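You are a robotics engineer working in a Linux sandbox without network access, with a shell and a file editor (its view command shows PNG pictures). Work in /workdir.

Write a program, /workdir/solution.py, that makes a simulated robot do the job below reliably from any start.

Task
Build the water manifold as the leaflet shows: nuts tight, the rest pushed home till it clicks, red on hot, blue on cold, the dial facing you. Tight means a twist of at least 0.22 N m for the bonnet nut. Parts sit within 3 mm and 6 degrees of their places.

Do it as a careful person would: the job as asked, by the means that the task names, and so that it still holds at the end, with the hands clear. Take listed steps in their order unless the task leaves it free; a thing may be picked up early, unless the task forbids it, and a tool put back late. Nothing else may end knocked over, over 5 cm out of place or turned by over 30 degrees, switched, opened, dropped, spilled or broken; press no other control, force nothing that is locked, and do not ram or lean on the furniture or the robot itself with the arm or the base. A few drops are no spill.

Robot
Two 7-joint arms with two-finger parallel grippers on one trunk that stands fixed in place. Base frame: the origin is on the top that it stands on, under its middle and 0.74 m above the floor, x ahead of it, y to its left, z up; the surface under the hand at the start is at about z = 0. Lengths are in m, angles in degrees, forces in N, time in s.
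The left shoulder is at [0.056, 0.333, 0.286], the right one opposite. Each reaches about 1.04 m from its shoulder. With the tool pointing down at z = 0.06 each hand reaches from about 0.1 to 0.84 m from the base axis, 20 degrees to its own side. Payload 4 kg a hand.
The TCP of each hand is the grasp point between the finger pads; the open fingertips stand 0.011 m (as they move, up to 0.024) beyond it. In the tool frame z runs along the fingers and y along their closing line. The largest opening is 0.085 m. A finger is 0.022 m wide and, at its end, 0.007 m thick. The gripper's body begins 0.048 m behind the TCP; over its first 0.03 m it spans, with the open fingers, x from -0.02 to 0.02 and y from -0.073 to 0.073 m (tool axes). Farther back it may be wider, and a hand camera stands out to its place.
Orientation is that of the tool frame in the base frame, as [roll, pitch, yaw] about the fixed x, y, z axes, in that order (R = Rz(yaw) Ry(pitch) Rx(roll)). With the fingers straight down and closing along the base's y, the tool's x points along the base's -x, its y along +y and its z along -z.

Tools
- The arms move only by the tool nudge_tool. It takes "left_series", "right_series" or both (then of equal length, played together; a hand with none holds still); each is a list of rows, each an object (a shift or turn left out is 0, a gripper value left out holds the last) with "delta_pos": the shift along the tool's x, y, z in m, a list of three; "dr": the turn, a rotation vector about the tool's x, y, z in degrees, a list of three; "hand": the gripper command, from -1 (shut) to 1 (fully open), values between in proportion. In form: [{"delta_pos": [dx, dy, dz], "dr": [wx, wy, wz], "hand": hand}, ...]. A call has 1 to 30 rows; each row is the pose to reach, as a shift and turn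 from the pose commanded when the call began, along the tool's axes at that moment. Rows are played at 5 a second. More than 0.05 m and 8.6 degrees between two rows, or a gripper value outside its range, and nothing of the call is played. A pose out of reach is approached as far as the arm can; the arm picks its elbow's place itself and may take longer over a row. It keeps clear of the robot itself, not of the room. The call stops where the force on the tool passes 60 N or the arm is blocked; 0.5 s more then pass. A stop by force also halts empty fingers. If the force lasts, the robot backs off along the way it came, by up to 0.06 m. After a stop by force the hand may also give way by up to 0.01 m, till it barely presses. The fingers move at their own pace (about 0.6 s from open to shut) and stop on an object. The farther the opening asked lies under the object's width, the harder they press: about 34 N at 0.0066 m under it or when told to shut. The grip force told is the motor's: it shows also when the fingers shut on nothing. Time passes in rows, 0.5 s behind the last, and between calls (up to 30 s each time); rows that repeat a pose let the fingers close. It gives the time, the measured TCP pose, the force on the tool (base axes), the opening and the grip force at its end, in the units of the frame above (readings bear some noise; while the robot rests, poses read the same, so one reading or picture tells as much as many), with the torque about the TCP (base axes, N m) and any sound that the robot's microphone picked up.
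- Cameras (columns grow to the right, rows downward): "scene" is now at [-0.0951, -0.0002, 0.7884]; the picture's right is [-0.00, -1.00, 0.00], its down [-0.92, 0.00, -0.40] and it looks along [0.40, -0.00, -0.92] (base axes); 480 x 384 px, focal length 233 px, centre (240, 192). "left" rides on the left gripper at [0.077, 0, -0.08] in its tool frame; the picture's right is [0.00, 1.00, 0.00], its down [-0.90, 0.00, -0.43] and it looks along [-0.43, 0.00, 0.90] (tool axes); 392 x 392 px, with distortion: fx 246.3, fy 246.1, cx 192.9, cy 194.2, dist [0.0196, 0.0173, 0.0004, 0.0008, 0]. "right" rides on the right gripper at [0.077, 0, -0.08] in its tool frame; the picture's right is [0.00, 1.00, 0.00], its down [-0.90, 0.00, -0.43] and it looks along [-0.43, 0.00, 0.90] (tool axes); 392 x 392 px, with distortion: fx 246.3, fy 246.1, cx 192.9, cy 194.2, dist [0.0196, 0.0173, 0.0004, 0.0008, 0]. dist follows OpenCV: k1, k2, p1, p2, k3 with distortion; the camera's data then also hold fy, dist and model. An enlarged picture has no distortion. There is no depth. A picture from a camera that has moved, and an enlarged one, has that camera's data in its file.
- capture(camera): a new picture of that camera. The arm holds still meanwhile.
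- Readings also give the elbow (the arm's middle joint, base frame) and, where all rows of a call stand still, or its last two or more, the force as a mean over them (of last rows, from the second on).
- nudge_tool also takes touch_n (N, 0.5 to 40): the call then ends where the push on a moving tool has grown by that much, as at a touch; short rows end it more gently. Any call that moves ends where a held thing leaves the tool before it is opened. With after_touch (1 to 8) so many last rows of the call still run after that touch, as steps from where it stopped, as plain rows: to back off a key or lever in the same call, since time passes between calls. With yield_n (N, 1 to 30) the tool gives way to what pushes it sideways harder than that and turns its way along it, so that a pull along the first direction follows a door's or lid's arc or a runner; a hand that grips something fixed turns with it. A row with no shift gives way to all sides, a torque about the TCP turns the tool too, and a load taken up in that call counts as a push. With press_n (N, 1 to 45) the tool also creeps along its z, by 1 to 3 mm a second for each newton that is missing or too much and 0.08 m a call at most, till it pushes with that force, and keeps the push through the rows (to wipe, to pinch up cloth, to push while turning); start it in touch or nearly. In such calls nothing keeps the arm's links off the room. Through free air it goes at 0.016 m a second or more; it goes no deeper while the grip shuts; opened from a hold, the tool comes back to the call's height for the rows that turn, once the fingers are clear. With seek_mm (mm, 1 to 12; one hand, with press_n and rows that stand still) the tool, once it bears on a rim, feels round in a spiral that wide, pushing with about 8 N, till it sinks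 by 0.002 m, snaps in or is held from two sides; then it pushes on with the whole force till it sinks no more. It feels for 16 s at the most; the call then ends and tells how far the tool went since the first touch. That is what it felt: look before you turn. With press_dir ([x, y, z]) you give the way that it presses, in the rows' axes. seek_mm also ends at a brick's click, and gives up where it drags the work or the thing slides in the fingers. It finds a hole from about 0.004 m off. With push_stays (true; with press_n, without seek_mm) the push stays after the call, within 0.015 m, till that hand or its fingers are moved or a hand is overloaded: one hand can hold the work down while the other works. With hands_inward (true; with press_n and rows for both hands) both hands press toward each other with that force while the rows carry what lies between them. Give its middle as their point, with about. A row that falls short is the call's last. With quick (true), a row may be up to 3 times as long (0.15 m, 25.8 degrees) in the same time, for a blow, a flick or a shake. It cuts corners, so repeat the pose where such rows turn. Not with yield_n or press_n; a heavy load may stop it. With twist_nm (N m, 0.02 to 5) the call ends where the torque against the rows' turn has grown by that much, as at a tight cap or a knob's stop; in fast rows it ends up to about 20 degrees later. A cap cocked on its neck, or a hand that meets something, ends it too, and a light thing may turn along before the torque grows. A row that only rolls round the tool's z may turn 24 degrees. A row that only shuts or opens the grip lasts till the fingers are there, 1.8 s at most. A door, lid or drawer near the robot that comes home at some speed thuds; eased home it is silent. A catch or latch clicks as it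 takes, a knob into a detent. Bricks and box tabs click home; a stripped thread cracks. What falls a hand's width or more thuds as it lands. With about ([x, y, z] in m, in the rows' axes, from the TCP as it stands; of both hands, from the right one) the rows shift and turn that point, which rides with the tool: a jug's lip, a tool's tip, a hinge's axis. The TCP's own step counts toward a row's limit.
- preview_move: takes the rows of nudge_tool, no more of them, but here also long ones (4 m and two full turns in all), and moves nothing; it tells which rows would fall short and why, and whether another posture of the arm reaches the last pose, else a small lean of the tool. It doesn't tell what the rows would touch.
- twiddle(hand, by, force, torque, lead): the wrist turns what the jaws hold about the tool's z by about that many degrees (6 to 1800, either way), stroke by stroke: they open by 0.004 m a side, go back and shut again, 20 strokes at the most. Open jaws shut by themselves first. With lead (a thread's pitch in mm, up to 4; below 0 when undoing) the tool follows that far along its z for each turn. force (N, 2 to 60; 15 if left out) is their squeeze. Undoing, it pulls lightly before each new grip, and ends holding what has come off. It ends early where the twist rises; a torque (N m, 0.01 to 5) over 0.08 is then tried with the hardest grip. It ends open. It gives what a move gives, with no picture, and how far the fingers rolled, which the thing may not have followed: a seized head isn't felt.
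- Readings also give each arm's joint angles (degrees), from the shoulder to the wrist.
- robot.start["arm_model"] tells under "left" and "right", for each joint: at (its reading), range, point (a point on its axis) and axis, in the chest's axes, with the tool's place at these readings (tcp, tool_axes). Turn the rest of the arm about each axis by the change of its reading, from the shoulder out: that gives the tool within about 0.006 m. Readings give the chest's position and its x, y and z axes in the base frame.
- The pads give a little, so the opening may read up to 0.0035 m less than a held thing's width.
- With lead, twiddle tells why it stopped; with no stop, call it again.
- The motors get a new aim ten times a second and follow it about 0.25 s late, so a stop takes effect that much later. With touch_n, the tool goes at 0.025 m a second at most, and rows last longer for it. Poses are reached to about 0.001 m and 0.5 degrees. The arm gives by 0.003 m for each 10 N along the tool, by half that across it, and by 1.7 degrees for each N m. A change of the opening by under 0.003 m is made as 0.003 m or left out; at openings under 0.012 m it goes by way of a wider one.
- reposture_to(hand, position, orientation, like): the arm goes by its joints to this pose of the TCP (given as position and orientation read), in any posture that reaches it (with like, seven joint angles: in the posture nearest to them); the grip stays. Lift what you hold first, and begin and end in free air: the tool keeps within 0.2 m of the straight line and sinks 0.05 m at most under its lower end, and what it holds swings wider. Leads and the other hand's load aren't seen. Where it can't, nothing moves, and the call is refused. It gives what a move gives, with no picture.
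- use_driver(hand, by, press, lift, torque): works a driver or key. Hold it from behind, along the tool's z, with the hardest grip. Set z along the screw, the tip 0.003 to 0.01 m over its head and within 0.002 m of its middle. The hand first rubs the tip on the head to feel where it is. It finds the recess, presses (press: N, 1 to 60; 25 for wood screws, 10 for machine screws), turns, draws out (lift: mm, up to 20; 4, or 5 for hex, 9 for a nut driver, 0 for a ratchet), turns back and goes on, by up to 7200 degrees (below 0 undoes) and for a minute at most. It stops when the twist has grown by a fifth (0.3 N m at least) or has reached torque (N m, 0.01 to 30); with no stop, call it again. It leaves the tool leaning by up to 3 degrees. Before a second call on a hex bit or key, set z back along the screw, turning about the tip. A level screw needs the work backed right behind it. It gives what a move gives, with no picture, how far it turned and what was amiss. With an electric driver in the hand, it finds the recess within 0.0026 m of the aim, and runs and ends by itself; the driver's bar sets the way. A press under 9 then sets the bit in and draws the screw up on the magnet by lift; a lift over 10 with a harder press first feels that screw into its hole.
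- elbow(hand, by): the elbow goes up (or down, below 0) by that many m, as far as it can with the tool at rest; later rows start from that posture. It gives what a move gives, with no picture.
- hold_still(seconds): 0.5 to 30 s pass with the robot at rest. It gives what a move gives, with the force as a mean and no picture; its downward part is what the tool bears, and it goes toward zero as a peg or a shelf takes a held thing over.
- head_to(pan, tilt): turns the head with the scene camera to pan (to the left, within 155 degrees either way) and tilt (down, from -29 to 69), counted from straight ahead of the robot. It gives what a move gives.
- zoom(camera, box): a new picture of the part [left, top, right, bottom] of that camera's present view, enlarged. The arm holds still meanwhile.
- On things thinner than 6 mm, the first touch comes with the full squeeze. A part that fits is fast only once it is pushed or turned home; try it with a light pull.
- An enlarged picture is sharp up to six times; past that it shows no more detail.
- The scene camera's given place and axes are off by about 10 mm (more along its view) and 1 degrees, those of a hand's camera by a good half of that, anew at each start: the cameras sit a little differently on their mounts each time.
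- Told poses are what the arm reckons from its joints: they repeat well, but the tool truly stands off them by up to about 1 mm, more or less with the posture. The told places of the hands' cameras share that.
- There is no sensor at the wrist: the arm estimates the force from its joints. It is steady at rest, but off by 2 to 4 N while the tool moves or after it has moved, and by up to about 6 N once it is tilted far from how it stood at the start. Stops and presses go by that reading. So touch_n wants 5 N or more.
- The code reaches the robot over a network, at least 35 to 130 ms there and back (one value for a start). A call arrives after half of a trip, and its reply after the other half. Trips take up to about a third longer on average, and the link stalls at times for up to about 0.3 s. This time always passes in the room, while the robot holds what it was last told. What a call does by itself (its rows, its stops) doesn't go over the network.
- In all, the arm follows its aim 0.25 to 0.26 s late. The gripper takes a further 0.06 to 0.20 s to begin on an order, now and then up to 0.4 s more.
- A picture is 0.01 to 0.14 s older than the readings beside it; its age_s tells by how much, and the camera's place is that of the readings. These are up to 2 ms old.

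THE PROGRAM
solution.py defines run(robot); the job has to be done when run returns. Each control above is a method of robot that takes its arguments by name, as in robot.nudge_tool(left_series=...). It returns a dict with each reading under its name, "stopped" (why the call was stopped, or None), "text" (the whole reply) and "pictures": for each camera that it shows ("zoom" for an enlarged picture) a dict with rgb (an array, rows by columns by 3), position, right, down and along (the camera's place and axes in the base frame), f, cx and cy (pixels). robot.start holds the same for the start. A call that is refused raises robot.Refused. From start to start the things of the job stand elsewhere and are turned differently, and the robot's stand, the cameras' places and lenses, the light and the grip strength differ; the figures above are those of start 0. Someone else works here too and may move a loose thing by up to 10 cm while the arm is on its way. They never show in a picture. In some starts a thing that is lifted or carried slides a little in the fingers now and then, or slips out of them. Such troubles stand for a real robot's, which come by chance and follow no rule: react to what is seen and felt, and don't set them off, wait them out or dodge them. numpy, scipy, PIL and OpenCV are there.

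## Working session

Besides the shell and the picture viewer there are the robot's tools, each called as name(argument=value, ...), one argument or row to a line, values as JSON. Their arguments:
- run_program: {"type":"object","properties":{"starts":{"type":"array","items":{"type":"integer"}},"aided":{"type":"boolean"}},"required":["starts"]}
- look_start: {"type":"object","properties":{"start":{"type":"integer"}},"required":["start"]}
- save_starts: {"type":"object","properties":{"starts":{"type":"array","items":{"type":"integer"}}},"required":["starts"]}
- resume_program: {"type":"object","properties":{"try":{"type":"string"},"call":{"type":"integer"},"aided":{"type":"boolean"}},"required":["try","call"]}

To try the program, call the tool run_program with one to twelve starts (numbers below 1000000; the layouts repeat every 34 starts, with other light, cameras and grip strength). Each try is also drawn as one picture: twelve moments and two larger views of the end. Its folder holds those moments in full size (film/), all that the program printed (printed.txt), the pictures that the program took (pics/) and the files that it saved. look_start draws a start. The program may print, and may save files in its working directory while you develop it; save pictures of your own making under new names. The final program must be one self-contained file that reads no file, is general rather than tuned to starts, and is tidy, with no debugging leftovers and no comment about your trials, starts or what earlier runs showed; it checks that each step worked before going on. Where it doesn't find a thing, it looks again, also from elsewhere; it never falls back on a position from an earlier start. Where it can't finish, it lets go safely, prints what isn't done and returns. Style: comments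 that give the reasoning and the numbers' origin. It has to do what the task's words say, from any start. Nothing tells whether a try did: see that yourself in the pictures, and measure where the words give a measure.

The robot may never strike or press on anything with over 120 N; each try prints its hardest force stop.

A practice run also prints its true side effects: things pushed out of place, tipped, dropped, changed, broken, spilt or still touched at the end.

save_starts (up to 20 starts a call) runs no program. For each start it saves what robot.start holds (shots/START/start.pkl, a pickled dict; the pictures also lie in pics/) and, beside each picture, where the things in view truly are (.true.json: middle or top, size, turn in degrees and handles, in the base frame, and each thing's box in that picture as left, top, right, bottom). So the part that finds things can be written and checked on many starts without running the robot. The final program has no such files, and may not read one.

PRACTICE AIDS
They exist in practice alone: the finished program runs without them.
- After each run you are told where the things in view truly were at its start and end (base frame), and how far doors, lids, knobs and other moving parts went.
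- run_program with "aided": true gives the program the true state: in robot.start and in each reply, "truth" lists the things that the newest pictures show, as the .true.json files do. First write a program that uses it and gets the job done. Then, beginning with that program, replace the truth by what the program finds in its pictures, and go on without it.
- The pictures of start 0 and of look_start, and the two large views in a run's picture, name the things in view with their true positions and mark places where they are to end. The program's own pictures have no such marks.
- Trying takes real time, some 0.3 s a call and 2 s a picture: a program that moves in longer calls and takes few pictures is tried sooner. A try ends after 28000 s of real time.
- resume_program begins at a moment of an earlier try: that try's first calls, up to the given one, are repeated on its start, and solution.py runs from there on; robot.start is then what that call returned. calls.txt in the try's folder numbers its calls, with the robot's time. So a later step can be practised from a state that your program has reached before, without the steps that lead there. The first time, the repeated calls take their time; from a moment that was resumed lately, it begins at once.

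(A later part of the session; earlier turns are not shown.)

```bash
cd /workdir && cat src/6_sight.py
```

```text
# ------------------------------------------------------------------------------------------------
# Sight: calibrating the cameras on the manifold, and keeping track of the loose parts.
# ------------------------------------------------------------------------------------------------

def levelled(pose):
    return shift((*pose[:2, 3], 0)) @ turn(Z, math.degrees(math.atan2(pose[1, 0], pose[0, 0])))


def reconcile(fits, bench):
    """The bench's pose and the correction of a hand camera's mount that make several views agree.
    Each fit is (view, the bench's pose as its camera sees it, the point looked at)."""
    # The bench is level and at z = 0 but for the arm's own error, and a mount is off by about 6 mm
    # and 0.6 degrees. Single views scatter by 0.4 mm and 0.12 degrees.
    doubts = np.array([0.03, 0.03, 0.0006, 0.1, 0.1, 3, 0.007, 0.007, 0.007, 0.6, 0.6, 0.6])

    def poses(amounts):
        return bench @ small_move((amounts * doubts)[:6]), small_move((amounts * doubts)[6:])

    def misfit(amounts):
        place, correction = poses(amounts)
        errors = [(inverse(view.told @ correction @ seen) @ place, point) for view, seen, point in fits]
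        return np.concatenate([amounts] + [np.append((apply(error, point) - point) / (0.4 * MM),
                                                     rotation_between(np.eye(4), error) / 0.12)
                                           for error, point in errors])

    return poses(least_squares(misfit, least_squares(misfit, np.zeros(12)).x, loss="soft_l1", f_scale=2).x)


class Sight:
    def __init__(self, room):
        self.room, self.refuted, self.doubtful = room, [], []
        self.looks = 0  # since a part was last lost
        # A grid over the bench, with how likely a missing part is to be at each point. Before any
        # look, that is the less the farther from the manifold.
        self.grid = np.array([(x, y, 12) for x in range(BENCH_X[0] + 30, BENCH_X[1], 25)
                              for y in range(BENCH_Y[0] + 25, BENCH_Y[1], 25)]) * MM
        self.odds = np.exp(-norm(self.grid / (0.3, 0.6, 1)) ** 2)

    def head_picture(self, point, width):
        head = self.room.head
        # The mast's top holds the camera, so it is no blocker.
        blockers = [s for s in self.room.robot_solids() if distance([s], self.head_pose[:3, 3], 0.2) > 0.15]
        return head.aim(self.head_pose, point, width, blockers)

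    def hand_picture(self, arm, point, width):
        return arm.picture(point, width, self.room.robot_solids(but=arm))

    def find_bench(self):
        """Finds the manifold with the head camera, turning the head if it doesn't show."""
        room, head = self.room, self.room.head
        guesses = np.array(list(itertools.product(np.arange(0.1, 0.7, 0.014), np.arange(-0.4, 0.4, 0.014),
                                                  np.arange(-90, 91, 5))))
        for head_angles in (None, (0, 60), (30, 60), (-30, 60)):
            if head_angles:
                room.link.call("head_to", pan=head_angles[0], tilt=head_angles[1])
                room.pan, room.tilt = head_angles
            head.bench = np.eye(4)
            whole = head.snapshot(np.zeros(2), 1, [])
            score, bench = match_bench_colours(whole, guesses, (0.014, 0.014, 4))
            if score > 0.55:  # the manifold scores 0.7 or more, anything else under 0.45
                for camera in (head, *room.arms):
                    camera.bench = bench
                self.head_told, self.head_angles = whole.told, (room.pan, room.tilt)
                return
        raise Setback("the manifold is not to be seen")

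    @property
    def head_pose(self):
        return inverse(self.room.head.bench) @ self.head_told

    def calibrate_head(self):
        """Fits the bench in the head camera's own terms, which takes up that camera's error."""
        for width in (1.0, 0.8, 1.2):
            view = self.head_picture(np.zeros(3), width)
            pose, quality, _ = fit_edges([view], BENCH_MODEL, np.eye(4), freedoms((X, Y, Z), (X, Y, Z), 0.008, 0.8))
            if quality > 0.5:
                self.room.head.bench = self.room.head.bench @ pose
                return
        raise Setback("the head camera could not be calibrated on the manifold")

    def find_leaflet(self):
        for width in (0.9, 1.3):
            contrast, pose = match_leaflet(self.head_picture(np.array([0.15, 0, 0.05]), width))
            if contrast > 0.15:  # it gives 0.3 to 0.45
                self.room.leaflet = moved(pose, LEAFLET)
                return
        raise Setback("the leaflet, which the hands must keep clear of, is not to be seen")

    def calibrate_hand(self, arm):
        """Views the manifold from several sides. Its pose and the error of the camera's mount are
        what makes the views agree: the mount's error turns with the hand, and the bench does not."""
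        room, side, fits = self.room, 1 if arm.name == "left" else -1, []
        arm.bench = levelled(room.head.bench)
        wishes = [(0.08, 0, 0), (-0.08, 0, -25), (0, 70, 0), (0.08, 170, 15), (0.1, -90, 0), (0, 45, -20), (0.05, -45, 15)]
        for y, yaw, tilt in wishes:
            if len(fits) == 5:
                break
            point = np.array([-0.02, y * side, 0.04])
            angles = np.array(list(itertools.product(range(-45, 46, 15), (-20, -10, 0, 10, 20))))
            tools, joints, cost = room.viewpoints(arm, point, 0.27, angles + (yaw * side, tilt))
            cost += abs(angles).sum(1) / 30
            if np.isinf(cost.min()):
                continue
            try:
                room.go(arm, tools[cost.argmin()], joints[cost.argmin()])
            except Setback as setback:
                print(f"A view of the manifold is left out: {setback}.")
                continue
            view = self.hand_picture(arm, point, 0.36)
            _, rough = match_bench_colours(view, np.zeros((1, 3)), (0.015, 0.015, 1.5))
            pose, quality, _ = max((fit_edges([view], BENCH_MODEL, guess, freedoms((X, Y, Z), (X, Y, Z), 0.007, 0.7),
                                              passes=(1, 0.5, 0.2)) for guess in (np.eye(4), rough)), key=lambda fit: fit[1])
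            if quality > 0.6:
                fits.append((view, inverse(view.camera) @ pose, point))
                if len(fits) == 1:
                    arm.bench = levelled(arm.bench @ pose)
        if len(fits) < 3:
            raise Setback(f"the {arm.name} camera could not be calibrated on the manifold")
        arm.bench, arm.correction = reconcile(fits, arm.bench)

    def calibrate(self):
        self.find_bench()
        self.find_leaflet()
        for arm in self.room.arms:
            self.room.park(arm)
        self.calibrate_head()
        self.find_leaflet()
        for arm in self.room.arms:
            self.calibrate_hand(arm)

    def missing(self):
        known = [part.kind for part in self.room.loose + self.room.fitted]
        return [kind for kind in KINDS.values() if known.count(kind) < kind.count]

    def suspect(self, point):
        """A part was lost at this point. Moved by someone or dropped, it is likely within 0.15 m."""
        self.odds = np.maximum(self.odds, 0.02 + np.exp(-(norm((self.grid - point)[:, :2]) / 0.15) ** 2))
        self.looks = 0

    def recheck(self, view, part):
        """Refits a known part that a view shows, and forgets it if it isn't there."""
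        room, pixel = self.room, view.pixel_size(part.centre)
        if not in_plain_view(view, part.kind, part.pose, steep=0.25):
            return
        others = room.leaflet + room.part_solids(but=part)
        views = [view] + [part.view] * (part.rest == LEANING and part.view is not None)
        fit = settle(views, part, 3 * MM, others)
        if fit and fit.score < 0.65 and part.rest != LEANING and part.view and pixel < 0.8 * MM:
            propped = settle([view, part.view], Part(part.kind, part.pose), 3 * MM, others)
            fit = propped if propped and propped.score > max(fit.score, FOUND) else fit
        if fit is None:
            return
        if part.kind.family in ("nut", "wheel") and pixel < 0.8 * MM:  # only a close view tells their two faces well apart
            over = settle(views, fit.turned_over(), MM, others)
            fit = over if over and over.score > fit.score + 0.04 else fit
        if fit.score < STILL_THERE:
            room.loose.remove(part)
            self.refuted.append(Part(part.kind, part.pose, view=view))
            self.suspect(part.centre)
        elif pixel < 1.2 * part.pixel or norm(fit.centre - part.centre) > 4 * MM:
            part.pose, part.rest, part.score, part.view = fit.pose, fit.rest, fit.score, view

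    def borne_out(self, part):
        """Whether a doubtful part was seen at the same place before, from another side. If not, that
        place is marked for a look: against the light, a pale part hardly shows on the bench."""
        alike = [old for old in self.doubtful if old.kind is part.kind and old.rest == part.rest
                 and norm(old.centre - part.centre) < 0.004]
        if any(angle_between(old.view.eye - part.centre, part.view.eye - part.centre) > 20 for old in alike):
            return part.kind in self.missing()
        if not alike:
            self.odds[norm(self.grid - part.centre) < 0.035] += 1
        self.doubtful.append(part)
        return False

    def update(self, view, thorough=False):
        """Brings what is known of the loose parts up to date with a view."""
        room = self.room
        for part in list(room.loose):
            self.recheck(view, part)
        for part in find_parts(view, room.loose + room.fitted, room.leaflet, self.missing(), thorough):
            if part.score <= FOUND and not self.borne_out(part):
                continue
            rivals = [old for old in room.loose if part.overlaps(old.solids) or old.overlaps(part.solids)]
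            refuted = any(old.kind is part.kind and norm(old.centre - part.centre) < 0.008
                          and old.pixel < 0.8 * part.pixel and part.score < 0.75 for old in self.refuted)
            if not refuted and all(old.score < part.score for old in rivals):
                room.loose = [old for old in room.loose if old not in rivals] + [part]
        for kind in KINDS.values():  # of too many, the worst fit was a stain or another part's end
            same = sorted((part for part in room.loose if part.kind is kind), key=lambda part: part.score)
            if len(same) + sum(part.kind is kind for part in room.fitted) > kind.count and same[0].score < 0.68:
                room.loose.remove(same[0])

    def mark_seen(self, view, share_left):
        seen = view.frames(self.grid, 0.04 / view.pixel_size(view.at_height(view.size / 2, 0)))
        seen &= unit(view.eye - self.grid)[:, 2] > STEEP
        self.odds[seen & view.shows(self.grid, FIXTURES + self.room.leaflet + self.room.part_solids())] *= share_left

    def survey(self):
        """With the arms out of its way, the head camera looks the bench over in six pieces."""
        for arm in self.room.arms:
            self.room.park(arm)
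        self.room.turn_head(*self.head_angles)
        points = [np.array([x, y, 0]) for x in (-0.21, 0.12) for y in (-0.37, 0, 0.37)]
        for point in sorted(points, key=lambda point: -self.odds[norm(self.grid - point) < 0.2].sum()):
            if self.missing():
                view = self.head_picture(point, 0.52)
                self.mark_seen(view, 0.1)
                self.update(view)

    def look_closer(self):
        """Takes a hand camera to where a missing part is likeliest to be."""
        room = self.room
        solids = FIXTURES + room.leaflet + room.part_solids()
        self.odds[distance(solids + room.mast() + [s for arm in room.arms for s in arm.base_solids()], self.grid) < 0.004] = 0
        nearness = np.exp(-(norm(self.grid[:, None] - self.grid) / 0.07) ** 2)
        spot = (nearness @ self.odds).argmax()
        near, choices = nearness[spot] > 0.1, []
        weights = (self.odds * nearness[spot])[near]
        for arm in room.arms:
            tools, joints, cost = room.viewpoints(arm, self.grid[spot], 0.27, itertools.product(range(0, 360, 30), (-20, 0, 25)))
            for k in np.flatnonzero(np.isfinite(cost)):
                eye = (tools[k] @ arm.mount)[:3, 3]
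                blocked = hidden(solids + room.robot_solids(but=arm), eye, self.grid[near]) @ weights / weights.sum()
                choices.append((cost[k] + 10 * blocked + room.chance.random() * 2, arm, tools[k], joints[k]))
        self.odds[near] *= 0.6  # also if there is no way to look there
        if choices:
            _, arm, tool, joints = min(choices, key=lambda choice: choice[0])
            room.go(arm, tool, joints)
            view = self.hand_picture(arm, self.grid[spot], 0.34)
            self.mark_seen(view, 0.15)
            self.update(view, thorough=True)

    def take_stock(self, wanted):
        """Looks for missing parts: briefly whenever one is lost, since it could be in the fingers'
        way, and at length if none of the wanted kinds is at hand."""
        while self.missing():
            stuck = wanted and not any(part.kind in wanted for part in self.room.loose)
            if self.looks >= (50 if stuck else 7):
                break
            self.looks += 1
            try:
                self.survey() if self.looks % 16 == 1 else self.look_closer()
            except Setback as setback:
                print(f"A view of the bench is left out: {setback}.")

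    def local_shift(self, view, blockers):
        """How far the manifold seems from its place in a close view: the arm's error in this posture."""
        pose, quality, _ = fit_edges([view], BENCH_MODEL, np.eye(4), freedoms((X, Y), (), 0.001) + freedoms([Z], (), 0.0003),
                                     blockers, passes=(1,))
        return pose[:3, 3] if quality > 0.55 and norm(pose[:3, 3]) < 0.003 else np.zeros(3)
```

```bash
cd /workdir && cat src/7_planner.py
```

```text
# ------------------------------------------------------------------------------------------------
# Planning: a grasp, an arm and its postures such that a part can be both taken and put in.
# ------------------------------------------------------------------------------------------------

# For each family: the least z on the part that the fingers may reach, and its grips as (z, width).
GRIPS = {"cartridge": (26, ((36, 14), (42, 14))), "nut": (-99, ((7.5, 38),)), "wheel": (-99, ((8, 39.5),)),
         "stub": (-99, [(z, 16) for z in (50, 36, 64, 18, 82)]), "arrester": (22, [(z, 26) for z in (54, 40, 68, 80)]),
         "gauge": (25, ((62, 49.6), (62, 22)))}
APPROACH = 0.07   # the hand stops this far short of a grasp to look, and draws back as far to let go
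LIFT = 0.012      # a part goes straight up this far, which clears a cradle's pegs, and then draws back
STANDOFF = 0.012  # a held part stops this far short of its entry, to be looked at
RELEASE = 0.009   # the jaws open by this much to let go
DRAG = 0.03       # a lying part rolls half as far as the fingertip on it goes, and must stay under its 22 mm
GOOD = 5          # a plan that costs less is not worth bettering; an upright hand with room all round costs 0

Grasp = collections.namedtuple("Grasp", "tool width cost")
Placing = collections.namedtuple("Placing", "cost goal joints")
Plan = collections.namedtuple("Plan", "cost arm part hold width joints placing")  # hold: the part in the tool frame
Drag = collections.namedtuple("Drag", "cost arm part tool joints way")


def tilt_of(tools):
    """How far tools lean from pointing straight down."""
    return np.degrees(np.arccos(np.clip(-tools[..., 2, 2], -1, 1)))


def closing_lines(part, width):
    """The directions in which the jaws can close on a part: across one of its cylinders, or on the
    two faces of the gauge. Only those within 30 degrees of level are of use on the bench."""
    axis = part.pose[:3, 2 if part.kind.round else 0]
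    if not part.kind.round and width < 30 * MM:
        lines = np.array([axis, -axis])
    else:
        level = unit(np.cross(axis, Z + X * 1e-3))
        lines = Rotation.from_rotvec(np.outer(range(0, 360, 15), axis), degrees=True).apply(level)
    return lines[abs(lines[:, 2]) < 0.55]


def grasps(part):
    """All tool poses in which the pads get a sound hold, as deep as the bench and the part allow."""
    floor, grips = GRIPS[part.kind.family]
    level = part.level if part.level > 0.012 else 0  # the fingers fit between a cradle's rails
    for z, width in np.array(grips) * MM:
        point = apply(part.pose, Z * z)
        for closing in closing_lines(part, width):
            down = unit(closing * closing[2] - Z)
            for tilt in range(-60, 61, 15):
                axes = np.column_stack([np.cross(closing, down), closing, down]) @ spin(1, tilt)
                # A leaning pad reaches lowest with a corner, which is brought near the part's middle.
                aside, depth = -5 * MM * axes[2, 0], 12 * MM
                for normal, height in ((Z, point[2] - level - 2.5 * MM), (part.pose[:3, 2], z - floor * MM)):
                    nx, ny, nz = normal @ axes
                    spare = height - 11 * MM * abs(nx) - aside * nx - (width / 2 + 10 * MM) * abs(ny)
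                    depth = min(depth, spare / max(-nz, 1e-3))
                bite = depth + 6 * MM * abs(axes[2, 0])
                if bite > 2.5 * MM:
                    tool = frame(axes, point) @ shift((-aside, 0, depth - fingertip(width)))
                    sight = unit(axes @ (0.43, 0, -0.9))[2]  # how steeply the hand's camera looks down
                    yield Grasp(tool, width, (tilt_of(tool) / 45) ** 2 + max(0, 1 - bite / (7 * MM)) + 2 * abs(closing[2])
                                + ((z / MM - grips[0][0]) / 35) ** 2 + 2.5 * max(0, 0.75 - sight))


def crowding(room):
    """The cost of having little room: nothing from 6 mm on, and infinite under 0.5 mm."""
    return np.where(room < 0.5 * MM, np.inf, np.maximum(1 - room / (6 * MM), 0) * 2)


def way_in(tools):
    """The ends of the straight moves by which a hand takes a part: it comes from the first."""
    return tools @ shift(-Z * APPROACH), tools, shift(Z * LIFT) @ tools @ shift(-Z * APPROACH)


class Planner:
    def __init__(self, room):
        self.room = room

    def opening(self, solids, part, tool, width):
        """The cost of the best opening with which to go down to a grasp and lift it, and that opening."""
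        down = np.array([tool @ shift(-Z * APPROACH * share) for share in (0, 0.15, 0.35, 0.65, 1)])
        up = shift(Z * LIFT) @ down
        closed, best = self.room.hand_room(up, width, solids).min(), (np.inf, 0)
        # The part may have been touching its neighbours, but it must not be drawn through them.
        if closed > 0 and distance(solids, apply(up[1:] @ inverse(tool) @ part.pose, part.kind.hull), 0.01).min() > -1.5 * MM:
            for margin, cost in ((8, 0), (5, 0.3), (2.5, 1)):  # mm a side; a close look is good to about 1
                gap = width + 2 * margin * MM
                if cost < best[0]:
                    best = min(best, (cost + crowding(min(closed, self.room.hand_room(down, gap, solids).min())), gap))
        return best

    def placing(self, arm, part, hold, width, goals, rise, out, useful=lambda goal: True):
        """The best of several poses in which to leave a held part, coming to it from `rise` m along
        `out`. The joints are those at the start of that way."""
        room, tools = self.room, goals @ inverse(hold)
        order = np.argsort(tilt_of(tools), kind="stable")[:min(400, (tilt_of(tools) < 100).sum())]
        if not len(order):
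            return None
        goals, tools = goals[order], tools[order]
        stages = [shift(out * rise) @ tools, tools, tools @ shift(-Z * APPROACH)]
        joints, cost = room.best_postures(arm, *stages)
        cost += (tilt_of(tools) / 45) ** 2
        order = np.argsort(cost)[:min(60, np.isfinite(cost).sum())]
        if not len(order):
            return None
        passed = np.array([*stages, shift(out * rise / 2) @ tools, tools @ shift(-Z * APPROACH / 3)])[:, order]
        spare = room.hand_room(passed.reshape(-1, 4, 4), width + RELEASE, room.obstacles(arm, but=part))
        cost[order] += crowding(spare.reshape(len(passed), -1).min(0))
        for k in order[np.argsort(cost[order])]:
            if np.isfinite(cost[k]) and useful(goals[k]):
                return Placing(cost[k], goals[k], joints[k])
        return None

    def search(self, part, place, enough=0.0, but=None):
        """The cheapest plan to take a part and to leave it as `place(arm, hold, width)` finds best.
        The search ends early at a cost of `enough`. `but` is a part to be thought away."""
        room, options, best, placings = self.room, list(grasps(part)), None, {}
        tools = np.array([grasp.tool for grasp in options]).reshape(-1, 4, 4)
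        ranked = []
        for arm in room.arms if options else ():
            joints, cost = room.best_postures(arm, *way_in(tools))
            cost += [grasp.cost for grasp in options]
            ranked += [(cost[k], arm, options[k], joints[k]) for k in np.flatnonzero(np.isfinite(cost))]
        solids = {arm: room.obstacles(arm, but=but or part) for arm in room.arms}
        for cost, arm, grasp, joints in sorted(ranked, key=lambda option: option[0]):
            if best and best.cost < max(cost + 0.2, enough):
                break
            hold = inverse(grasp.tool) @ part.pose
            # Grasps that differ only by a turn about a round part's axis can be placed alike.
            key = arm, *np.rint(hold[:3, 2 if part.kind.round else 0:] * 40).flat, *np.rint(hold[:3, 3] / 0.002)
            if key in placings and (not placings[key] or best and cost + placings[key].cost > best.cost):
                continue
            cost += self.opening(solids[arm], part, grasp.tool, grasp.width)[0]
            if cost < (best.cost if best else np.inf):
                if key not in placings:
                    placings[key] = place(arm, hold, grasp.width)
                if placing := placings[key]:
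                    cost += placing.cost + (abs((placing.joints - joints) * JOINT_LEVERS).max() / 110) ** 4  # a long carry
                    if not best or cost < best.cost:
                        best = Plan(cost, arm, part, hold, grasp.width, joints, placing)
        return best

    def into_slot(self, arm, part, hold, width, slot):
        return self.placing(arm, part, hold, width, slot.poses, slot.entry + STANDOFF, slot.out)

    def direct(self, part, slot, enough=0.0, but=None):
        """A plan that takes a part straight to its slot."""
        return self.search(part, lambda arm, hold, width: self.into_slot(arm, but or part, hold, width, slot), enough, but)

    def free_spots(self, part, near):
        """A few places on the bench, well apart, with room for a part and the fingers round it."""
        spots = np.array([(x, y, 0.012) for x in np.arange(-0.26, 0.25, 0.02) for y in np.arange(-0.5, 0.51, 0.02)])
        solids = [solid for arm in self.room.arms for solid in self.room.obstacles(arm, but=part)]
        spots = spots[distance(solids, spots, 0.1) > part.kind.radius + 0.02]
        rating = norm(spots - near) - 2 * distance(solids, spots, 0.1) + 0.2 * ~on_bench(spots, 0.18)
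        spots = spots[np.argsort(rating)]
        chosen = []
        while len(spots) and len(chosen) < 5:
            chosen.append(spots[0] * (1, 1, 0))
            spots = spots[norm(spots - spots[0]) > 0.1]
        return chosen

    def onto_bench(self, arm, part, hold, width, spots, useful=lambda goal: True):
        """The best way to put a held part down, in any rest that is neither tall nor upside down."""
        kind, goals = part.kind, []
        for rest, resting in kind.rests.items():
            if rest != "inverted" and resting[2, 3] + kind.centre @ resting[2, :3] < 0.03:
                rolls = range(0, 360 if kind.round and has_heading(kind, resting) else 1, 5)
                poses = np.array([resting @ turn(Z, roll) for roll in rolls])
                jaws = abs((poses @ inverse(hold))[:, 2, 1])  # they are to be level
                goals += [shift(spot) @ turn(Z, yaw) @ pose for pose in poses[jaws < min(jaws.min() + 0.02, 0.5)]
                          for spot in spots for yaw in range(0, 360, 30)]
        goals = np.array(goals).reshape(-1, 4, 4)
        # Where the fingertips reach past the part, it has to drop the last few millimetres.
        drop = np.maximum(2.5 * MM - apply(goals @ inverse(hold), fingertip_corners(width))[..., 2].min(1), 0)
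        goals[:, 2, 3] += drop
        return self.placing(arm, part, hold, width, goals[drop < 0.012], APPROACH, Z, useful)

    def anyhow(self, arm, part, hold, width):
        """A way to be rid of a part however it sits in the fingers: they point down, over a free spot."""
        lowest = max(fingertip(width) + 3 * MM, apply(hold, part.kind.hull)[:, 2].max())
        goals = [shift(spot + Z * lowest) @ turn(Z, yaw) @ DOWN @ hold
                 for spot in self.free_spots(part, arm.pose[:3, 3]) for yaw in range(0, 360, 30)]
        return self.placing(arm, part, hold, width, np.array(goals).reshape(-1, 4, 4), APPROACH, Z)

    def by_way_of_bench(self, part, slot):
        """A plan that puts a part down where, and so that, it can then go straight to its slot."""
        spots, verdicts = self.free_spots(part, (part.centre + slot.pose[:3, 3]) / 2), {}

        def useful(goal):
            there = resting_part(part.kind, goal)
            heading = goal[:2, 2] + goal[:2, 0] * (not part.kind.round)
            key = there.rest, *np.rint(there.centre / 0.01), *np.rint(heading * 10)
            if key not in verdicts and len(verdicts) < 30:
                verdicts[key] = self.direct(there, slot, enough=GOOD, but=part)
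            return verdicts.get(key) and verdicts[key].cost < GOOD

        return self.search(part, lambda arm, hold, width: self.onto_bench(arm, part, hold, width, spots, useful), GOOD)

    def out_of_the_way(self, part):
        """A plan that takes away a neighbour which crowds a part."""
        gaps = {other: distance(part.solids, apply(other.pose, other.kind.hull)).min()
                for other in self.room.loose if other is not part}
        for other in sorted((other for other in gaps if gaps[other] < 0.04), key=gaps.get):
            spots = [spot for spot in self.free_spots(other, other.centre) if norm(spot - part.centre) > 0.12]
            plan = self.search(other, lambda arm, hold, width: self.onto_bench(arm, other, hold, width, spots), GOOD)
            if plan:
                return plan
        return None

    def into_the_open(self, part):
        """A plan to drag a part with the shut fingertips on its top, for when it lies too near to
        something for the fingers to get round it."""
        room, points, plans = self.room, apply(part.pose, part.kind.hull), []
        top = points[points[:, 2] > points[:, 2].max() - MM].mean(0)
        for arm, heading in itertools.product(room.arms, range(0, 360, 30)):
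            solids, way = room.obstacles(arm, but=part), apply(turn(Z, heading), X * DRAG)
            shifts = np.linspace(0, 1, 4)[:, None] * way
            gaps = distance(solids, points + shifts[:, None], 0.03)
            openness = 2 * gaps.mean(1) + distance(solids, top + shifts + Z * 0.06, 0.12)
            if gaps.min() < min(gaps[0].min(), 0) - MM or openness[-1] <= openness[0] or not on_bench(top + way, 0.06):
                continue
            # The hand may lean to the side, and less readily along the way, where a part rolls out from under it.
            leans = np.array(list(itertools.product(range(-45, 46, 15), (-40, -20, 0, 20, 40), range(0, 360, 90))))
            tools = np.array([shift(top - way / 4) @ turn(Z, heading) @ turn(X, aside) @ turn(Y, along) @ turn(Z, yaw) @ DOWN
                              for aside, along, yaw in leans])
            tips = np.column_stack([np.sign(-tools[:, 2, :2].round(3)) * (0.011, 0.007), np.full(len(tools), fingertip(0))])
            tools[:, :3, 3] -= (tools[:, :3, :3] @ tips[..., None])[..., 0]
            stages = [shift(offset) @ tools for offset in (Z * APPROACH, 0 * Z, way, way + Z * APPROACH)]
            joints, cost = room.best_postures(arm, *stages)
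            cost += ((leans[:, :2] / (45, 20)) ** 2).sum(1) + (leans[:, 2] % 180 > 0) - 150 * (openness[-1] - openness[0])
            if len(usable := np.flatnonzero(np.isfinite(cost))):
                cost[usable] += crowding(np.min([room.hand_room(stage[usable], 0, solids) for stage in stages], 0) - 2 * MM)
                plans.append(Drag(cost.min(), arm, part, tools[cost.argmin()], joints[cost.argmin()], way))
        best = min(plans, key=lambda plan: plan.cost, default=None)
        return best._replace(cost=GOOD) if best and np.isfinite(best.cost) else None

    def straight_move(self, pairs):
        """The first good plan that takes a part straight to its slot, or else the best one."""
        best = None
        for part, slot in pairs:
            plan = self.direct(part, slot)
            if plan and (not best or plan.cost < best[0].cost):
                best = plan, slot
            if plan and plan.cost < GOOD:
                break
        return best

    def preparing_move(self, pairs):
        for prepare in (self.by_way_of_bench, lambda part, _: self.out_of_the_way(part) or self.into_the_open(part)):
            for part, slot in dict(reversed(pairs)).items():
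                if plan := prepare(part, slot):
                    return plan, None
        return None

    def next_move(self, slots):
        """A plan for one of the empty slots of a step, and that slot (None if the plan only prepares).
        If the bar on the head's mast is what is in the way, the head is turned."""
        room, pairs = self.room, []
        for kind in dict.fromkeys(slot.kind for slot in slots):
            parts = sorted((part for part in room.loose if part.kind is kind), key=lambda part: -part.centre[1])
            # Parts and slots are paired in their order along the bench, so that none has far to go.
            pairs += [(abs(i - j), part, slot) for i, part in enumerate(parts)
                      for j, slot in enumerate(slot for slot in slots if slot.kind is kind)]
        pairs = [pair[1:] for pair in sorted(pairs, key=lambda pair: pair[0])]
        if not pairs:
            raise Setback(f"no {slots[0].kind.name} is to be found")
        near_mast = distance(room.mast(), np.array([part.centre for part, _ in pairs]), 0.2).min() < 0.2
        present, moves = room.pan, []
        for (find, detour), pan in itertools.product(((self.straight_move, 0), (self.preparing_move, 3)),
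                                                     [present] + [-75, 75] * bool(near_mast)):
            room.pan = pan
            if move := find(pairs):
                moves.append((move[0].cost + detour + (pan != present), pan, move))
            room.pan = present
            if any(cost < GOOD + detour + 1.5 for cost, _, _ in moves):
                break
        if not moves:
            raise Setback(f"no way was found to fetch {slots[0]}")
        _, pan, move = min(moves, key=lambda option: option[0])
        room.turn_head(pan, room.tilt)
        return move

    def early_move(self, steps):
        """A plan that takes a part out from beside the manifold, if the parts that go on before it
        would leave the hand no room there."""
        room, now, ahead = self.room, self.room.fitted, []
        for slots in steps:
            for part in (part for part in room.loose if part.kind in [slot.kind for slot in slots]):
                room.fitted = ahead
                shut_in = not self.search(part, lambda *_: Placing(0, None, PARKED), enough=np.inf)
                room.fitted = now
                if shut_in and (move := self.preparing_move([(part, next(slot for slot in slots if slot.kind is part.kind))])):
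                    return move[0]
            ahead = ahead + [Part(slot.kind, slot.pose) for slot in slots]
        return None

    def from_above(self, tools, gap, but):
        """The best arm and the best of several upright tool poses for work on a fitted part."""
        room, choices = self.room, []
        for arm in room.arms:
            joints, cost = room.best_postures(arm, shift(Z * APPROACH) @ tools, tools)
            cost += crowding(room.hand_room(tools, gap, room.obstacles(arm, but)))
            cost += abs(joints - arm.joints).max(1) / 100
            choices.append((cost.min(), arm, tools[cost.argmin()], joints[cost.argmin()]))
        cost, *choice = min(choices, key=lambda choice: choice[0])
        if np.isinf(cost):
            raise Setback(f"no hand gets at the {but.kind.name} from above")
        return choice
```

```bash
cd /workdir && cat src/8_fitter.py
```

```text
# ------------------------------------------------------------------------------------------------
# The job.
# ------------------------------------------------------------------------------------------------

TOUCH = 8            # N; the force reading wanders by up to 4 N while the arm moves
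PRESS = 38           # N; push fits take up to 30 N
NUT_TORQUE = 0.33    # N m: half as much again as is asked; the fingers slip only at about 0.5
NUT_PITCH = 1.5      # mm
NUT_RUN = 1080       # degrees from where a nut first sits to where it is tight
# Where a part is offered to its seat, if it bears on the rim: the middle, then rings round it.
OFFSETS = [(0, 0)] + [(radius * math.cos(a), radius * math.sin(a))
                      for radius, first in ((2 * MM, 0), (3.5 * MM, 45)) for a in np.radians(np.add((0, 180, 90, 270), first))]

# The sway of a fingertip that presses. A stub that has stopped short droops by 4 mm and jams; the
# first of these places is up for it.
SWAY = np.array([(2, 0), (4, 0), (5, 0), (5, 2), (3, 3), (3, 0), (3, -3), (5, -2), (7, 0), (3, 0), (0, 3), (0, 0), (0, -3), (0, 0)]) * MM

Held = collections.namedtuple("Held", "arm part hold width likeness sure")  # sure: the hold is known to about 1 mm


class Fitter:
    def __init__(self, robot):
        self.room, self.steps = Room(robot), leaflet_steps()
        self.sight, self.planner = Sight(self.room), Planner(self.room)
        self.held = None

    # -- Taking and carrying ---------------------------------------------------------------------

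    def still_there(self, arm, part):
        """Looks closely at a part, which refines its place. Returns whether the plan for it still holds."""
        rest, centre, axis = part.rest, part.centre, part.pose[:3, 2]
        self.sight.update(self.sight.hand_picture(arm, centre, 0.26))
        return (part in self.room.loose and part.rest == rest and norm(part.centre - centre) < 0.01
                and angle_between(axis, part.pose[:3, 2]) < 15)

    def drag(self, plan):
        """Draws a part along the bench. The arm gives, so aiming 3.5 mm too low presses with about 10 N."""
        arm, part, centre = plan.arm, plan.part, plan.part.centre
        self.room.go(arm, shift(Z * APPROACH) @ plan.tool, plan.joints)
        arm.set_gap(WIDEST / 2)  # out of the camera's way
        if self.still_there(arm, part):
            tool = shift(part.centre - centre) @ plan.tool
            arm.set_gap(0)
            if arm.slide(shift(Z * 0.004) @ tool, stride=0.005, touch_n=TOUCH):
                down = [shift(-Z * depth * MM) @ tool for depth in (-2, 0, 2, 3.5)]
                along = [shift(plan.way * share) @ down[-1] for share in (*np.linspace(0, 1, 16), 1, 1)]
                arm.play([*down, *along, *[shift(plan.way + Z * 0.004) @ tool] * 3], touch_n=25)
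            arm.slide(shift(Z * APPROACH) @ arm.pose, gap=WIDEST / 2)
            self.sight.update(self.sight.hand_picture(arm, centre + plan.way / 2, 0.26))

    def pick(self, plan):
        """Takes a part after a close look at it. Returns False if that look calls for a new plan."""
        room, arm, part = self.room, plan.arm, plan.part
        room.go(arm, part.pose @ inverse(plan.hold) @ shift(-Z * APPROACH), plan.joints)
        room.failures.append((arm, arm.pose))  # until the part is in hand
        if not self.still_there(arm, part):
            return False
        above, tool, lifted = way_in(part.pose @ inverse(plan.hold))
        cost, gap = self.planner.opening(room.obstacles(arm, but=part), part, tool, plan.width)
        if np.isinf(cost):
            return False
        arm.slide(above, gap=gap)
        if arm.slide(tool, stride=0.005, touch_n=TOUCH) and arm.misses(tool) < 0.004:
            arm.set_gap(0)
        if abs(arm.gap - plan.width) > 3.5 * MM:  # the pads give by up to that much
            arm.set_gap(gap)
            arm.slide(above)
            self.sight.update(self.sight.hand_picture(arm, part.centre, 0.3))
            raise Setback(f"the fingers did not get hold of a {part.kind.name}")
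        room.failures.pop()
        room.loose.remove(part)
        self.held = self.hold_at_rest(plan)
        arm.play([shift(Z * LIFT) @ tool, *(between(shift(Z * LIFT) @ tool, lifted, share) for share in (0.2, 0.4, 0.7, 1, 1))])
        self.check_held()
        return True

    def picture_of_held(self, arm, kind, hold):
        return self.sight.hand_picture(arm, apply(arm.pose @ hold, kind.centre), 0.1 + 2 * kind.radius)

    def hold_at_rest(self, plan):
        """How a part sits in the fingers that have just closed. While it still rests on the bench
        its height is known, which makes one picture enough."""
        arm, part = plan.arm, plan.part
        view = self.picture_of_held(arm, part.kind, plan.hold)
        fit = settle([view], part, 1.5 * MM, self.room.part_solids())
        pose = (fit if fit and fit.score > STILL_THERE else part).pose
        return Held(arm, part, inverse(arm.pose) @ pose, plan.width, Likeness(view, part.kind, pose), part.rest != LEANING)

    def check_held(self):
        arm, part = self.held.arm, self.held.part
        if arm.gap < self.held.width - 4 * MM and arm.gap < 0.7 * self.held.width:
            self.held = None
            self.sight.suspect(arm.pose[:3, 3])
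            raise Setback(f"a {part.kind.name} slipped out of the fingers")

    def measure_hold(self):
        """Looks whether the part has slid down between the pads or turned about them. Returns the view."""
        self.check_held()
        arm, part, hold, _, likeness, sure = self.held
        view, pose, y = self.picture_of_held(arm, part.kind, hold), arm.pose @ hold, arm.pose[:3, 1]
        fall = unit(y * y[2] - Z)

        def fit(doubt):
            ways = freedoms([fall], [y], doubt, doubt / MM) + freedoms([np.cross(y, fall)], (), 0.15 * doubt)
            return fit_edges([view], likeness, pose, ways)

        as_before = fit(0.02 * MM)[1]
        slid, score, _ = max(fit(1.5 * MM), fit(5 * MM), key=lambda result: result[1])
        # A change of background alone lets a wrong pose gain up to 0.2. Of a stub only the two ends
        # show, which tells that it has slid but not well how.
        if score > as_before + 0.25:
            self.held = self.held._replace(hold=inverse(arm.pose) @ slid, sure=sure and score > 0.6 and part.kind.family != "stub")
        elif 0 < as_before < 0.35:
            self.held = self.held._replace(sure=False)
        return view

    def carry(self, place, rise, out):
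        """Brings the held part to `rise` m short of where `place(arm, part, hold, width)` puts it.
        Returns that pose of the part, and a view from there."""
        for _ in range(4):
            arm, part, hold, width, *_ = self.held
            placing = place(arm, part, hold, width)
            if not placing:
                raise Setback(f"the {part.kind.name} sits too badly in the fingers")
            self.room.go(arm, shift(out * rise) @ placing.goal @ inverse(hold), placing.joints, apply(hold, part.kind.hull))
            view = self.measure_hold()
            if not self.held.sure or norm(apply(self.held.hold, part.kind.hull) - apply(hold, part.kind.hull)).max() < 0.004:
                return placing.goal, view
            arm.slide(shift(out * 0.015) @ arm.pose)
        raise Setback(f"the {part.kind.name} keeps sliding in the fingers")

    def let_go(self):
        arm, width = self.held.arm, self.held.width
        arm.set_gap(width + RELEASE)
        self.held = None
        arm.slide(arm.pose @ shift(-Z * APPROACH), stride=0.012)

    def put_down(self, place):
        """Sets the held part down on the bench, by touch."""
        arm, kind = self.held.arm, self.held.part.kind
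        goal, _ = self.carry(place, APPROACH, Z)
        tool = goal @ inverse(self.held.hold)
        if arm.slide(shift(Z * 0.005) @ tool, stride=0.005, touch_n=TOUCH):
            arm.slide(shift(Z * -0.001) @ tool, stride=0.001, touch_n=TOUCH)
        self.check_held()
        self.let_go()
        self.room.loose.append(resting_part(kind, goal))
        self.sight.update(self.sight.hand_picture(arm, goal[:3, 3], 0.26))

    def empty_hand(self):
        """After a setback: whatever is still in the fingers goes back on the bench."""
        def place(arm, part, hold, width):
            spots = self.planner.free_spots(part, arm.pose[:3, 3])
            return self.planner.onto_bench(arm, part, hold, width, spots) or self.planner.anyhow(arm, part, hold, width)

        if self.held:
            self.check_held()
            self.put_down(place)

    # -- Putting in and making fast --------------------------------------------------------------

    def offer(self, slot, offset):
        """Brings the held part to its slot and slides it in by touch. Returns whether it went in."""
        room, arm, kind = self.room, self.held.arm, slot.kind
        goal, view = self.carry(functools.partial(self.planner.into_slot, slot=slot), slot.entry + STANDOFF, slot.out)
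        if not self.held.sure:
            arm.slide(shift(slot.out * 0.015) @ arm.pose)
            raise Setback(f"the {kind.name} has shifted in the fingers, and is to be taken anew")
        seeming = self.sight.local_shift(view, room.part_solids() + moved(arm.pose @ self.held.hold, kind.solids))
        home = shift(seeming + slot.pose[:3, :2] @ offset) @ goal @ inverse(self.held.hold)
        # The last rows are of 1.5 mm, since the arm stops a row late: that adds no more than 6 N.
        if arm.slide(shift(slot.out * (slot.entry + 3 * MM)) @ home, stride=0.004, touch_n=TOUCH):
            arm.slide(shift(slot.out * (slot.loose - 1.5 * MM)) @ home, stride=0.0015, touch_n=TOUCH + 2)
        if (arm.pose[:3, 3] - home[:3, 3]) @ slot.out < slot.loose + 3.5 * MM:
            self.check_held()
            return True
        arm.slide(shift(slot.out * (slot.entry + STANDOFF)) @ home, stride=0.005)
        return False

    def push(self, arm, slot):
        """Pushes a gripped part on with 20 N, which is about what the pads hold, and eases off again."""
        give = 0.45 * MM if slot.out[2] > 0.5 else 0.75 * MM  # per newton, along and across the tool
        goal = shift(-slot.out * (4 * MM + 20 * give)) @ arm.pose
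        if arm.slide(goal, stride=0.001, touch_n=20):  # with no stop, the arm is still aiming at the goal
            arm.play([arm.pose @ inverse(goal) @ arm.pose] * 3)

    def put_in(self, slot):
        """Puts the held part into its slot, and looks that it has stayed there."""
        room, arm, family = self.room, self.held.arm, slot.kind.family
        clicks = room.link.clicks
        if not any(self.offer(slot, offset) for offset in OFFSETS):
            raise Setback(f"{slot} did not find its seat")
        if family in ("wheel", "stub", "arrester") and room.link.clicks == clicks:
            self.push(arm, slot)
        self.let_go()
        slot.part = Part(slot.kind, slot.pose)
        room.fitted.append(slot.part)
        if room.link.clicks == clicks:
            self.confirm(arm, slot)
        slot.done = family == "cartridge" or room.link.clicks > clicks  # a cartridge just drops in

    def seen_in(self, arm, slot):
        """The pose of the part in a slot as a hand camera sees it, or None if it doesn't."""
        view = self.sight.hand_picture(arm, slot.part.centre, 0.2)
        ways = (freedoms([slot.out], (), 2.5 * MM) + freedoms(slot.pose[:3, :2].T, (), 0.4 * MM)
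                + freedoms((), [Z] * (not slot.kind.round), 0, 8))
        pose, score, share_seen = judge([view], slot.kind, shift(slot.out * slot.loose) @ slot.pose, ways,
                                        self.room.part_solids(but=slot.part))
        return pose if score > 0.55 and share_seen > 0.3 else None

    def confirm(self, arm, slot):
        """Looks at the part in a slot, if need be from other sides. One that isn't there is lost."""
        for yaw in (None, 0, 60, -60):
            if yaw is not None:
                angles = itertools.product(range(yaw - 20, yaw + 21, 20), (-15, 0))
                tools, joints, cost = self.room.viewpoints(arm, slot.part.centre, 0.24, angles)
                if np.isinf(cost.min()):
                    continue
                self.room.go(arm, tools[cost.argmin()], joints[cost.argmin()])
            if (pose := self.seen_in(arm, slot)) is not None:
                return pose
        self.room.fitted.remove(slot.part)
        self.sight.suspect(slot.part.centre)
        slot.part = None
        raise Setback(f"{slot} has not stayed in its seat")

    def go_above(self, tools, gap, part):
        arm, tool, joints = self.planner.from_above(tools, gap, part)
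        self.room.go(arm, shift(Z * APPROACH) @ tool, joints)
        arm.set_gap(gap)
        return arm, tool

    def press_home(self, slot):
        """Presses on a part's outer end with the shut fingers until it clicks."""
        link, end = self.room.link, apply(slot.pose, Z * (slot.kind.hull[:, 2].max() + slot.loose + 6 * MM))
        if slot.out[2] > 0.5:  # with the fingertips
            tools = [shift(end + Z * fingertip(0)) @ turn(Z, yaw) @ DOWN for yaw in range(0, 360, 15)]
        else:  # with the fingers' sides
            tools = [shift(end + slot.out * 0.011 + Z * (fingertip(0) - 0.01)) @ turn(Z, yaw) @ DOWN for yaw in (0, 180)]
        arm, tool = self.go_above(np.array(tools), 0, slot.part)
        clicks = link.clicks
        arm.slide(tool, stride=0.005, touch_n=TOUCH)
        arm.slide(shift(-slot.out * 0.012) @ tool, stride=0.001, touch_n=TOUCH)
        for sway in (np.zeros((10, 2)), SWAY, SWAY[::-1]):
            if link.clicks == clicks:
                arm.play([shift(slot.pose[:3, :2] @ place) @ arm.pose for place in sway], press_n=PRESS,
                         press_dir=(-slot.out @ arm.pose[:3, :3]).tolist())
        arm.play([shift(slot.out * back) @ arm.pose for back in (0.015, 0.03, 0.04, 0.04, 0.04)])  # a press aims that deep
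        arm.slide(shift(Z * APPROACH) @ arm.pose)
        if link.clicks == clicks:
            self.confirm(arm, slot)
            raise Setback(f"{slot} did not click")

    def seat_gauge(self, slot):
        """Once the gauge has clicked it can't be turned. So while it stands loose, it is gripped anew by
        its two flat faces, which turns the dial square to the front, and only then pushed home."""
        link, gap = self.room.link, 0.045
        tools = [shift(apply(slot.pose, Z * 0.071)) @ turn(Z, yaw) @ DOWN for yaw in (90, 270)]
        arm, tool = self.go_above(np.array(tools), gap, slot.part)
        clicks = link.clicks
        if arm.slide(tool, stride=0.005, touch_n=TOUCH):
            arm.set_gap(0)
            if abs(arm.gap - DIAL_THICKNESS) < 1.5 * MM:  # 4 degrees askew, it would hold the pads that far apart
                self.push(arm, slot)
            arm.set_gap(gap)
        arm.slide(shift(Z * APPROACH) @ arm.pose, stride=0.012)
        askew = norm(rotation_between(slot.pose, self.confirm(arm, slot)))
        print(f"The dial is {askew:.1f} degrees from facing the front.")
        if askew > 6:
            raise Setback("the dial does not face the front")
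        if link.clicks == clicks:
            self.press_home(slot)

    def twiddle(self, arm, degrees):
        """Turns the nut between the fingers. Returns how far they rolled, and whether it got tight."""
        text = self.room.link.call("twiddle", hand=arm.name, by=degrees, lead=math.copysign(NUT_PITCH, degrees),
                                   torque=NUT_TORQUE, force=20)["text"]
        return abs(float(re.search(r"fingers rolled: *(-?[\d.]+)", text)[1])), "rose to the torque" in text

    def tighten(self, slot):
        """Screws a nut down until the wrist feels the torque."""
        grip, gap = slot.pose[:3, 3] + Z * (slot.loose + 3 * MM + fingertip(0.037)), 0.052
        arm, tool = self.go_above(np.array([shift(grip) @ turn(Z, yaw) @ DOWN for yaw in range(0, 360, 15)]), gap, slot.part)
        tight = False
        if arm.slide(tool, stride=0.005, touch_n=TOUCH):
            for _ in range(4):
                rolled, tight = self.twiddle(arm, 720)
                slot.turned += rolled
                if tight:
                    break
            if tight and slot.turned < NUT_RUN - 360:  # it is cocked on its thread, and has to start afresh
                self.twiddle(arm, -slot.turned - 30)
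                arm.set_gap(gap)
                slot.turned, tight = 0, False
        arm.slide(shift(Z * APPROACH) @ arm.pose, stride=0.012)
        if not tight:
            self.confirm(arm, slot)
            raise Setback(f"{slot} did not come tight")

    # -- The order of work -----------------------------------------------------------------------

    def carry_out(self, plan, slot):
        """Takes a part to its slot, or without one to the place on the bench that was planned."""
        if isinstance(plan, Drag):
            self.drag(plan)
        elif self.pick(plan):
            if slot:
                self.put_in(slot)
            else:
                self.put_down(lambda *how: self.planner.placing(*how, plan.placing.goal[None], APPROACH, Z))

    def advance(self, slots):
        """Does the next thing for a step. Returns False once there is nothing left to do."""
        self.empty_hand()
        for slot in slots:
            if slot.part and not slot.done and slot.tries < 3:
                slot.tries += 1
                {"nut": self.tighten, "gauge": self.seat_gauge}.get(slot.kind.family, self.press_home)(slot)
                slot.done = True
                return True
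        empty = [slot for slot in slots if not slot.part]
        if empty:
            self.sight.take_stock([slot.kind for slot in empty])
            self.carry_out(*self.planner.next_move(empty))
        return bool(empty)

    def make_room(self):
        self.empty_hand()
        self.sight.take_stock([])
        plan = self.planner.early_move(self.steps)
        if plan:
            self.carry_out(plan, None)
        return bool(plan)

    def build(self):
        if not persist(self.sight.calibrate, 2):
            return
        persist(self.make_room, 4)
        self.assemble()

    def assemble(self):
        for slots in self.steps:
            if not persist(lambda: self.advance(slots), 6 * len(slots) + 8):
                break  # the leaflet's order is binding

    def withdraw(self):
        persist(self.empty_hand, 3)
        for arm in self.room.arms:
            persist(lambda: self.room.park(arm), 2)


def persist(action, times):
    """Repeats an action until it has nothing left to do. Returns whether it got that far."""
    for _ in range(times):
        try:
            if not action():
                return True
        except Setback as setback:
            print(f"Setback: {setback}.")
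    return False


def run(robot):
    fitter = Fitter(robot)
    try:
        fitter.build()
    except Exception as error:  # whatever it was, the hands must not be left holding or touching anything
        print(f"The work was broken off: {error!r}.")
    fitter.withdraw()
    undone = [str(slot) for slots in fitter.steps for slot in slots if not slot.done]
    print(f"Not done: {', '.join(undone)}." if undone else "The manifold is built.")
```

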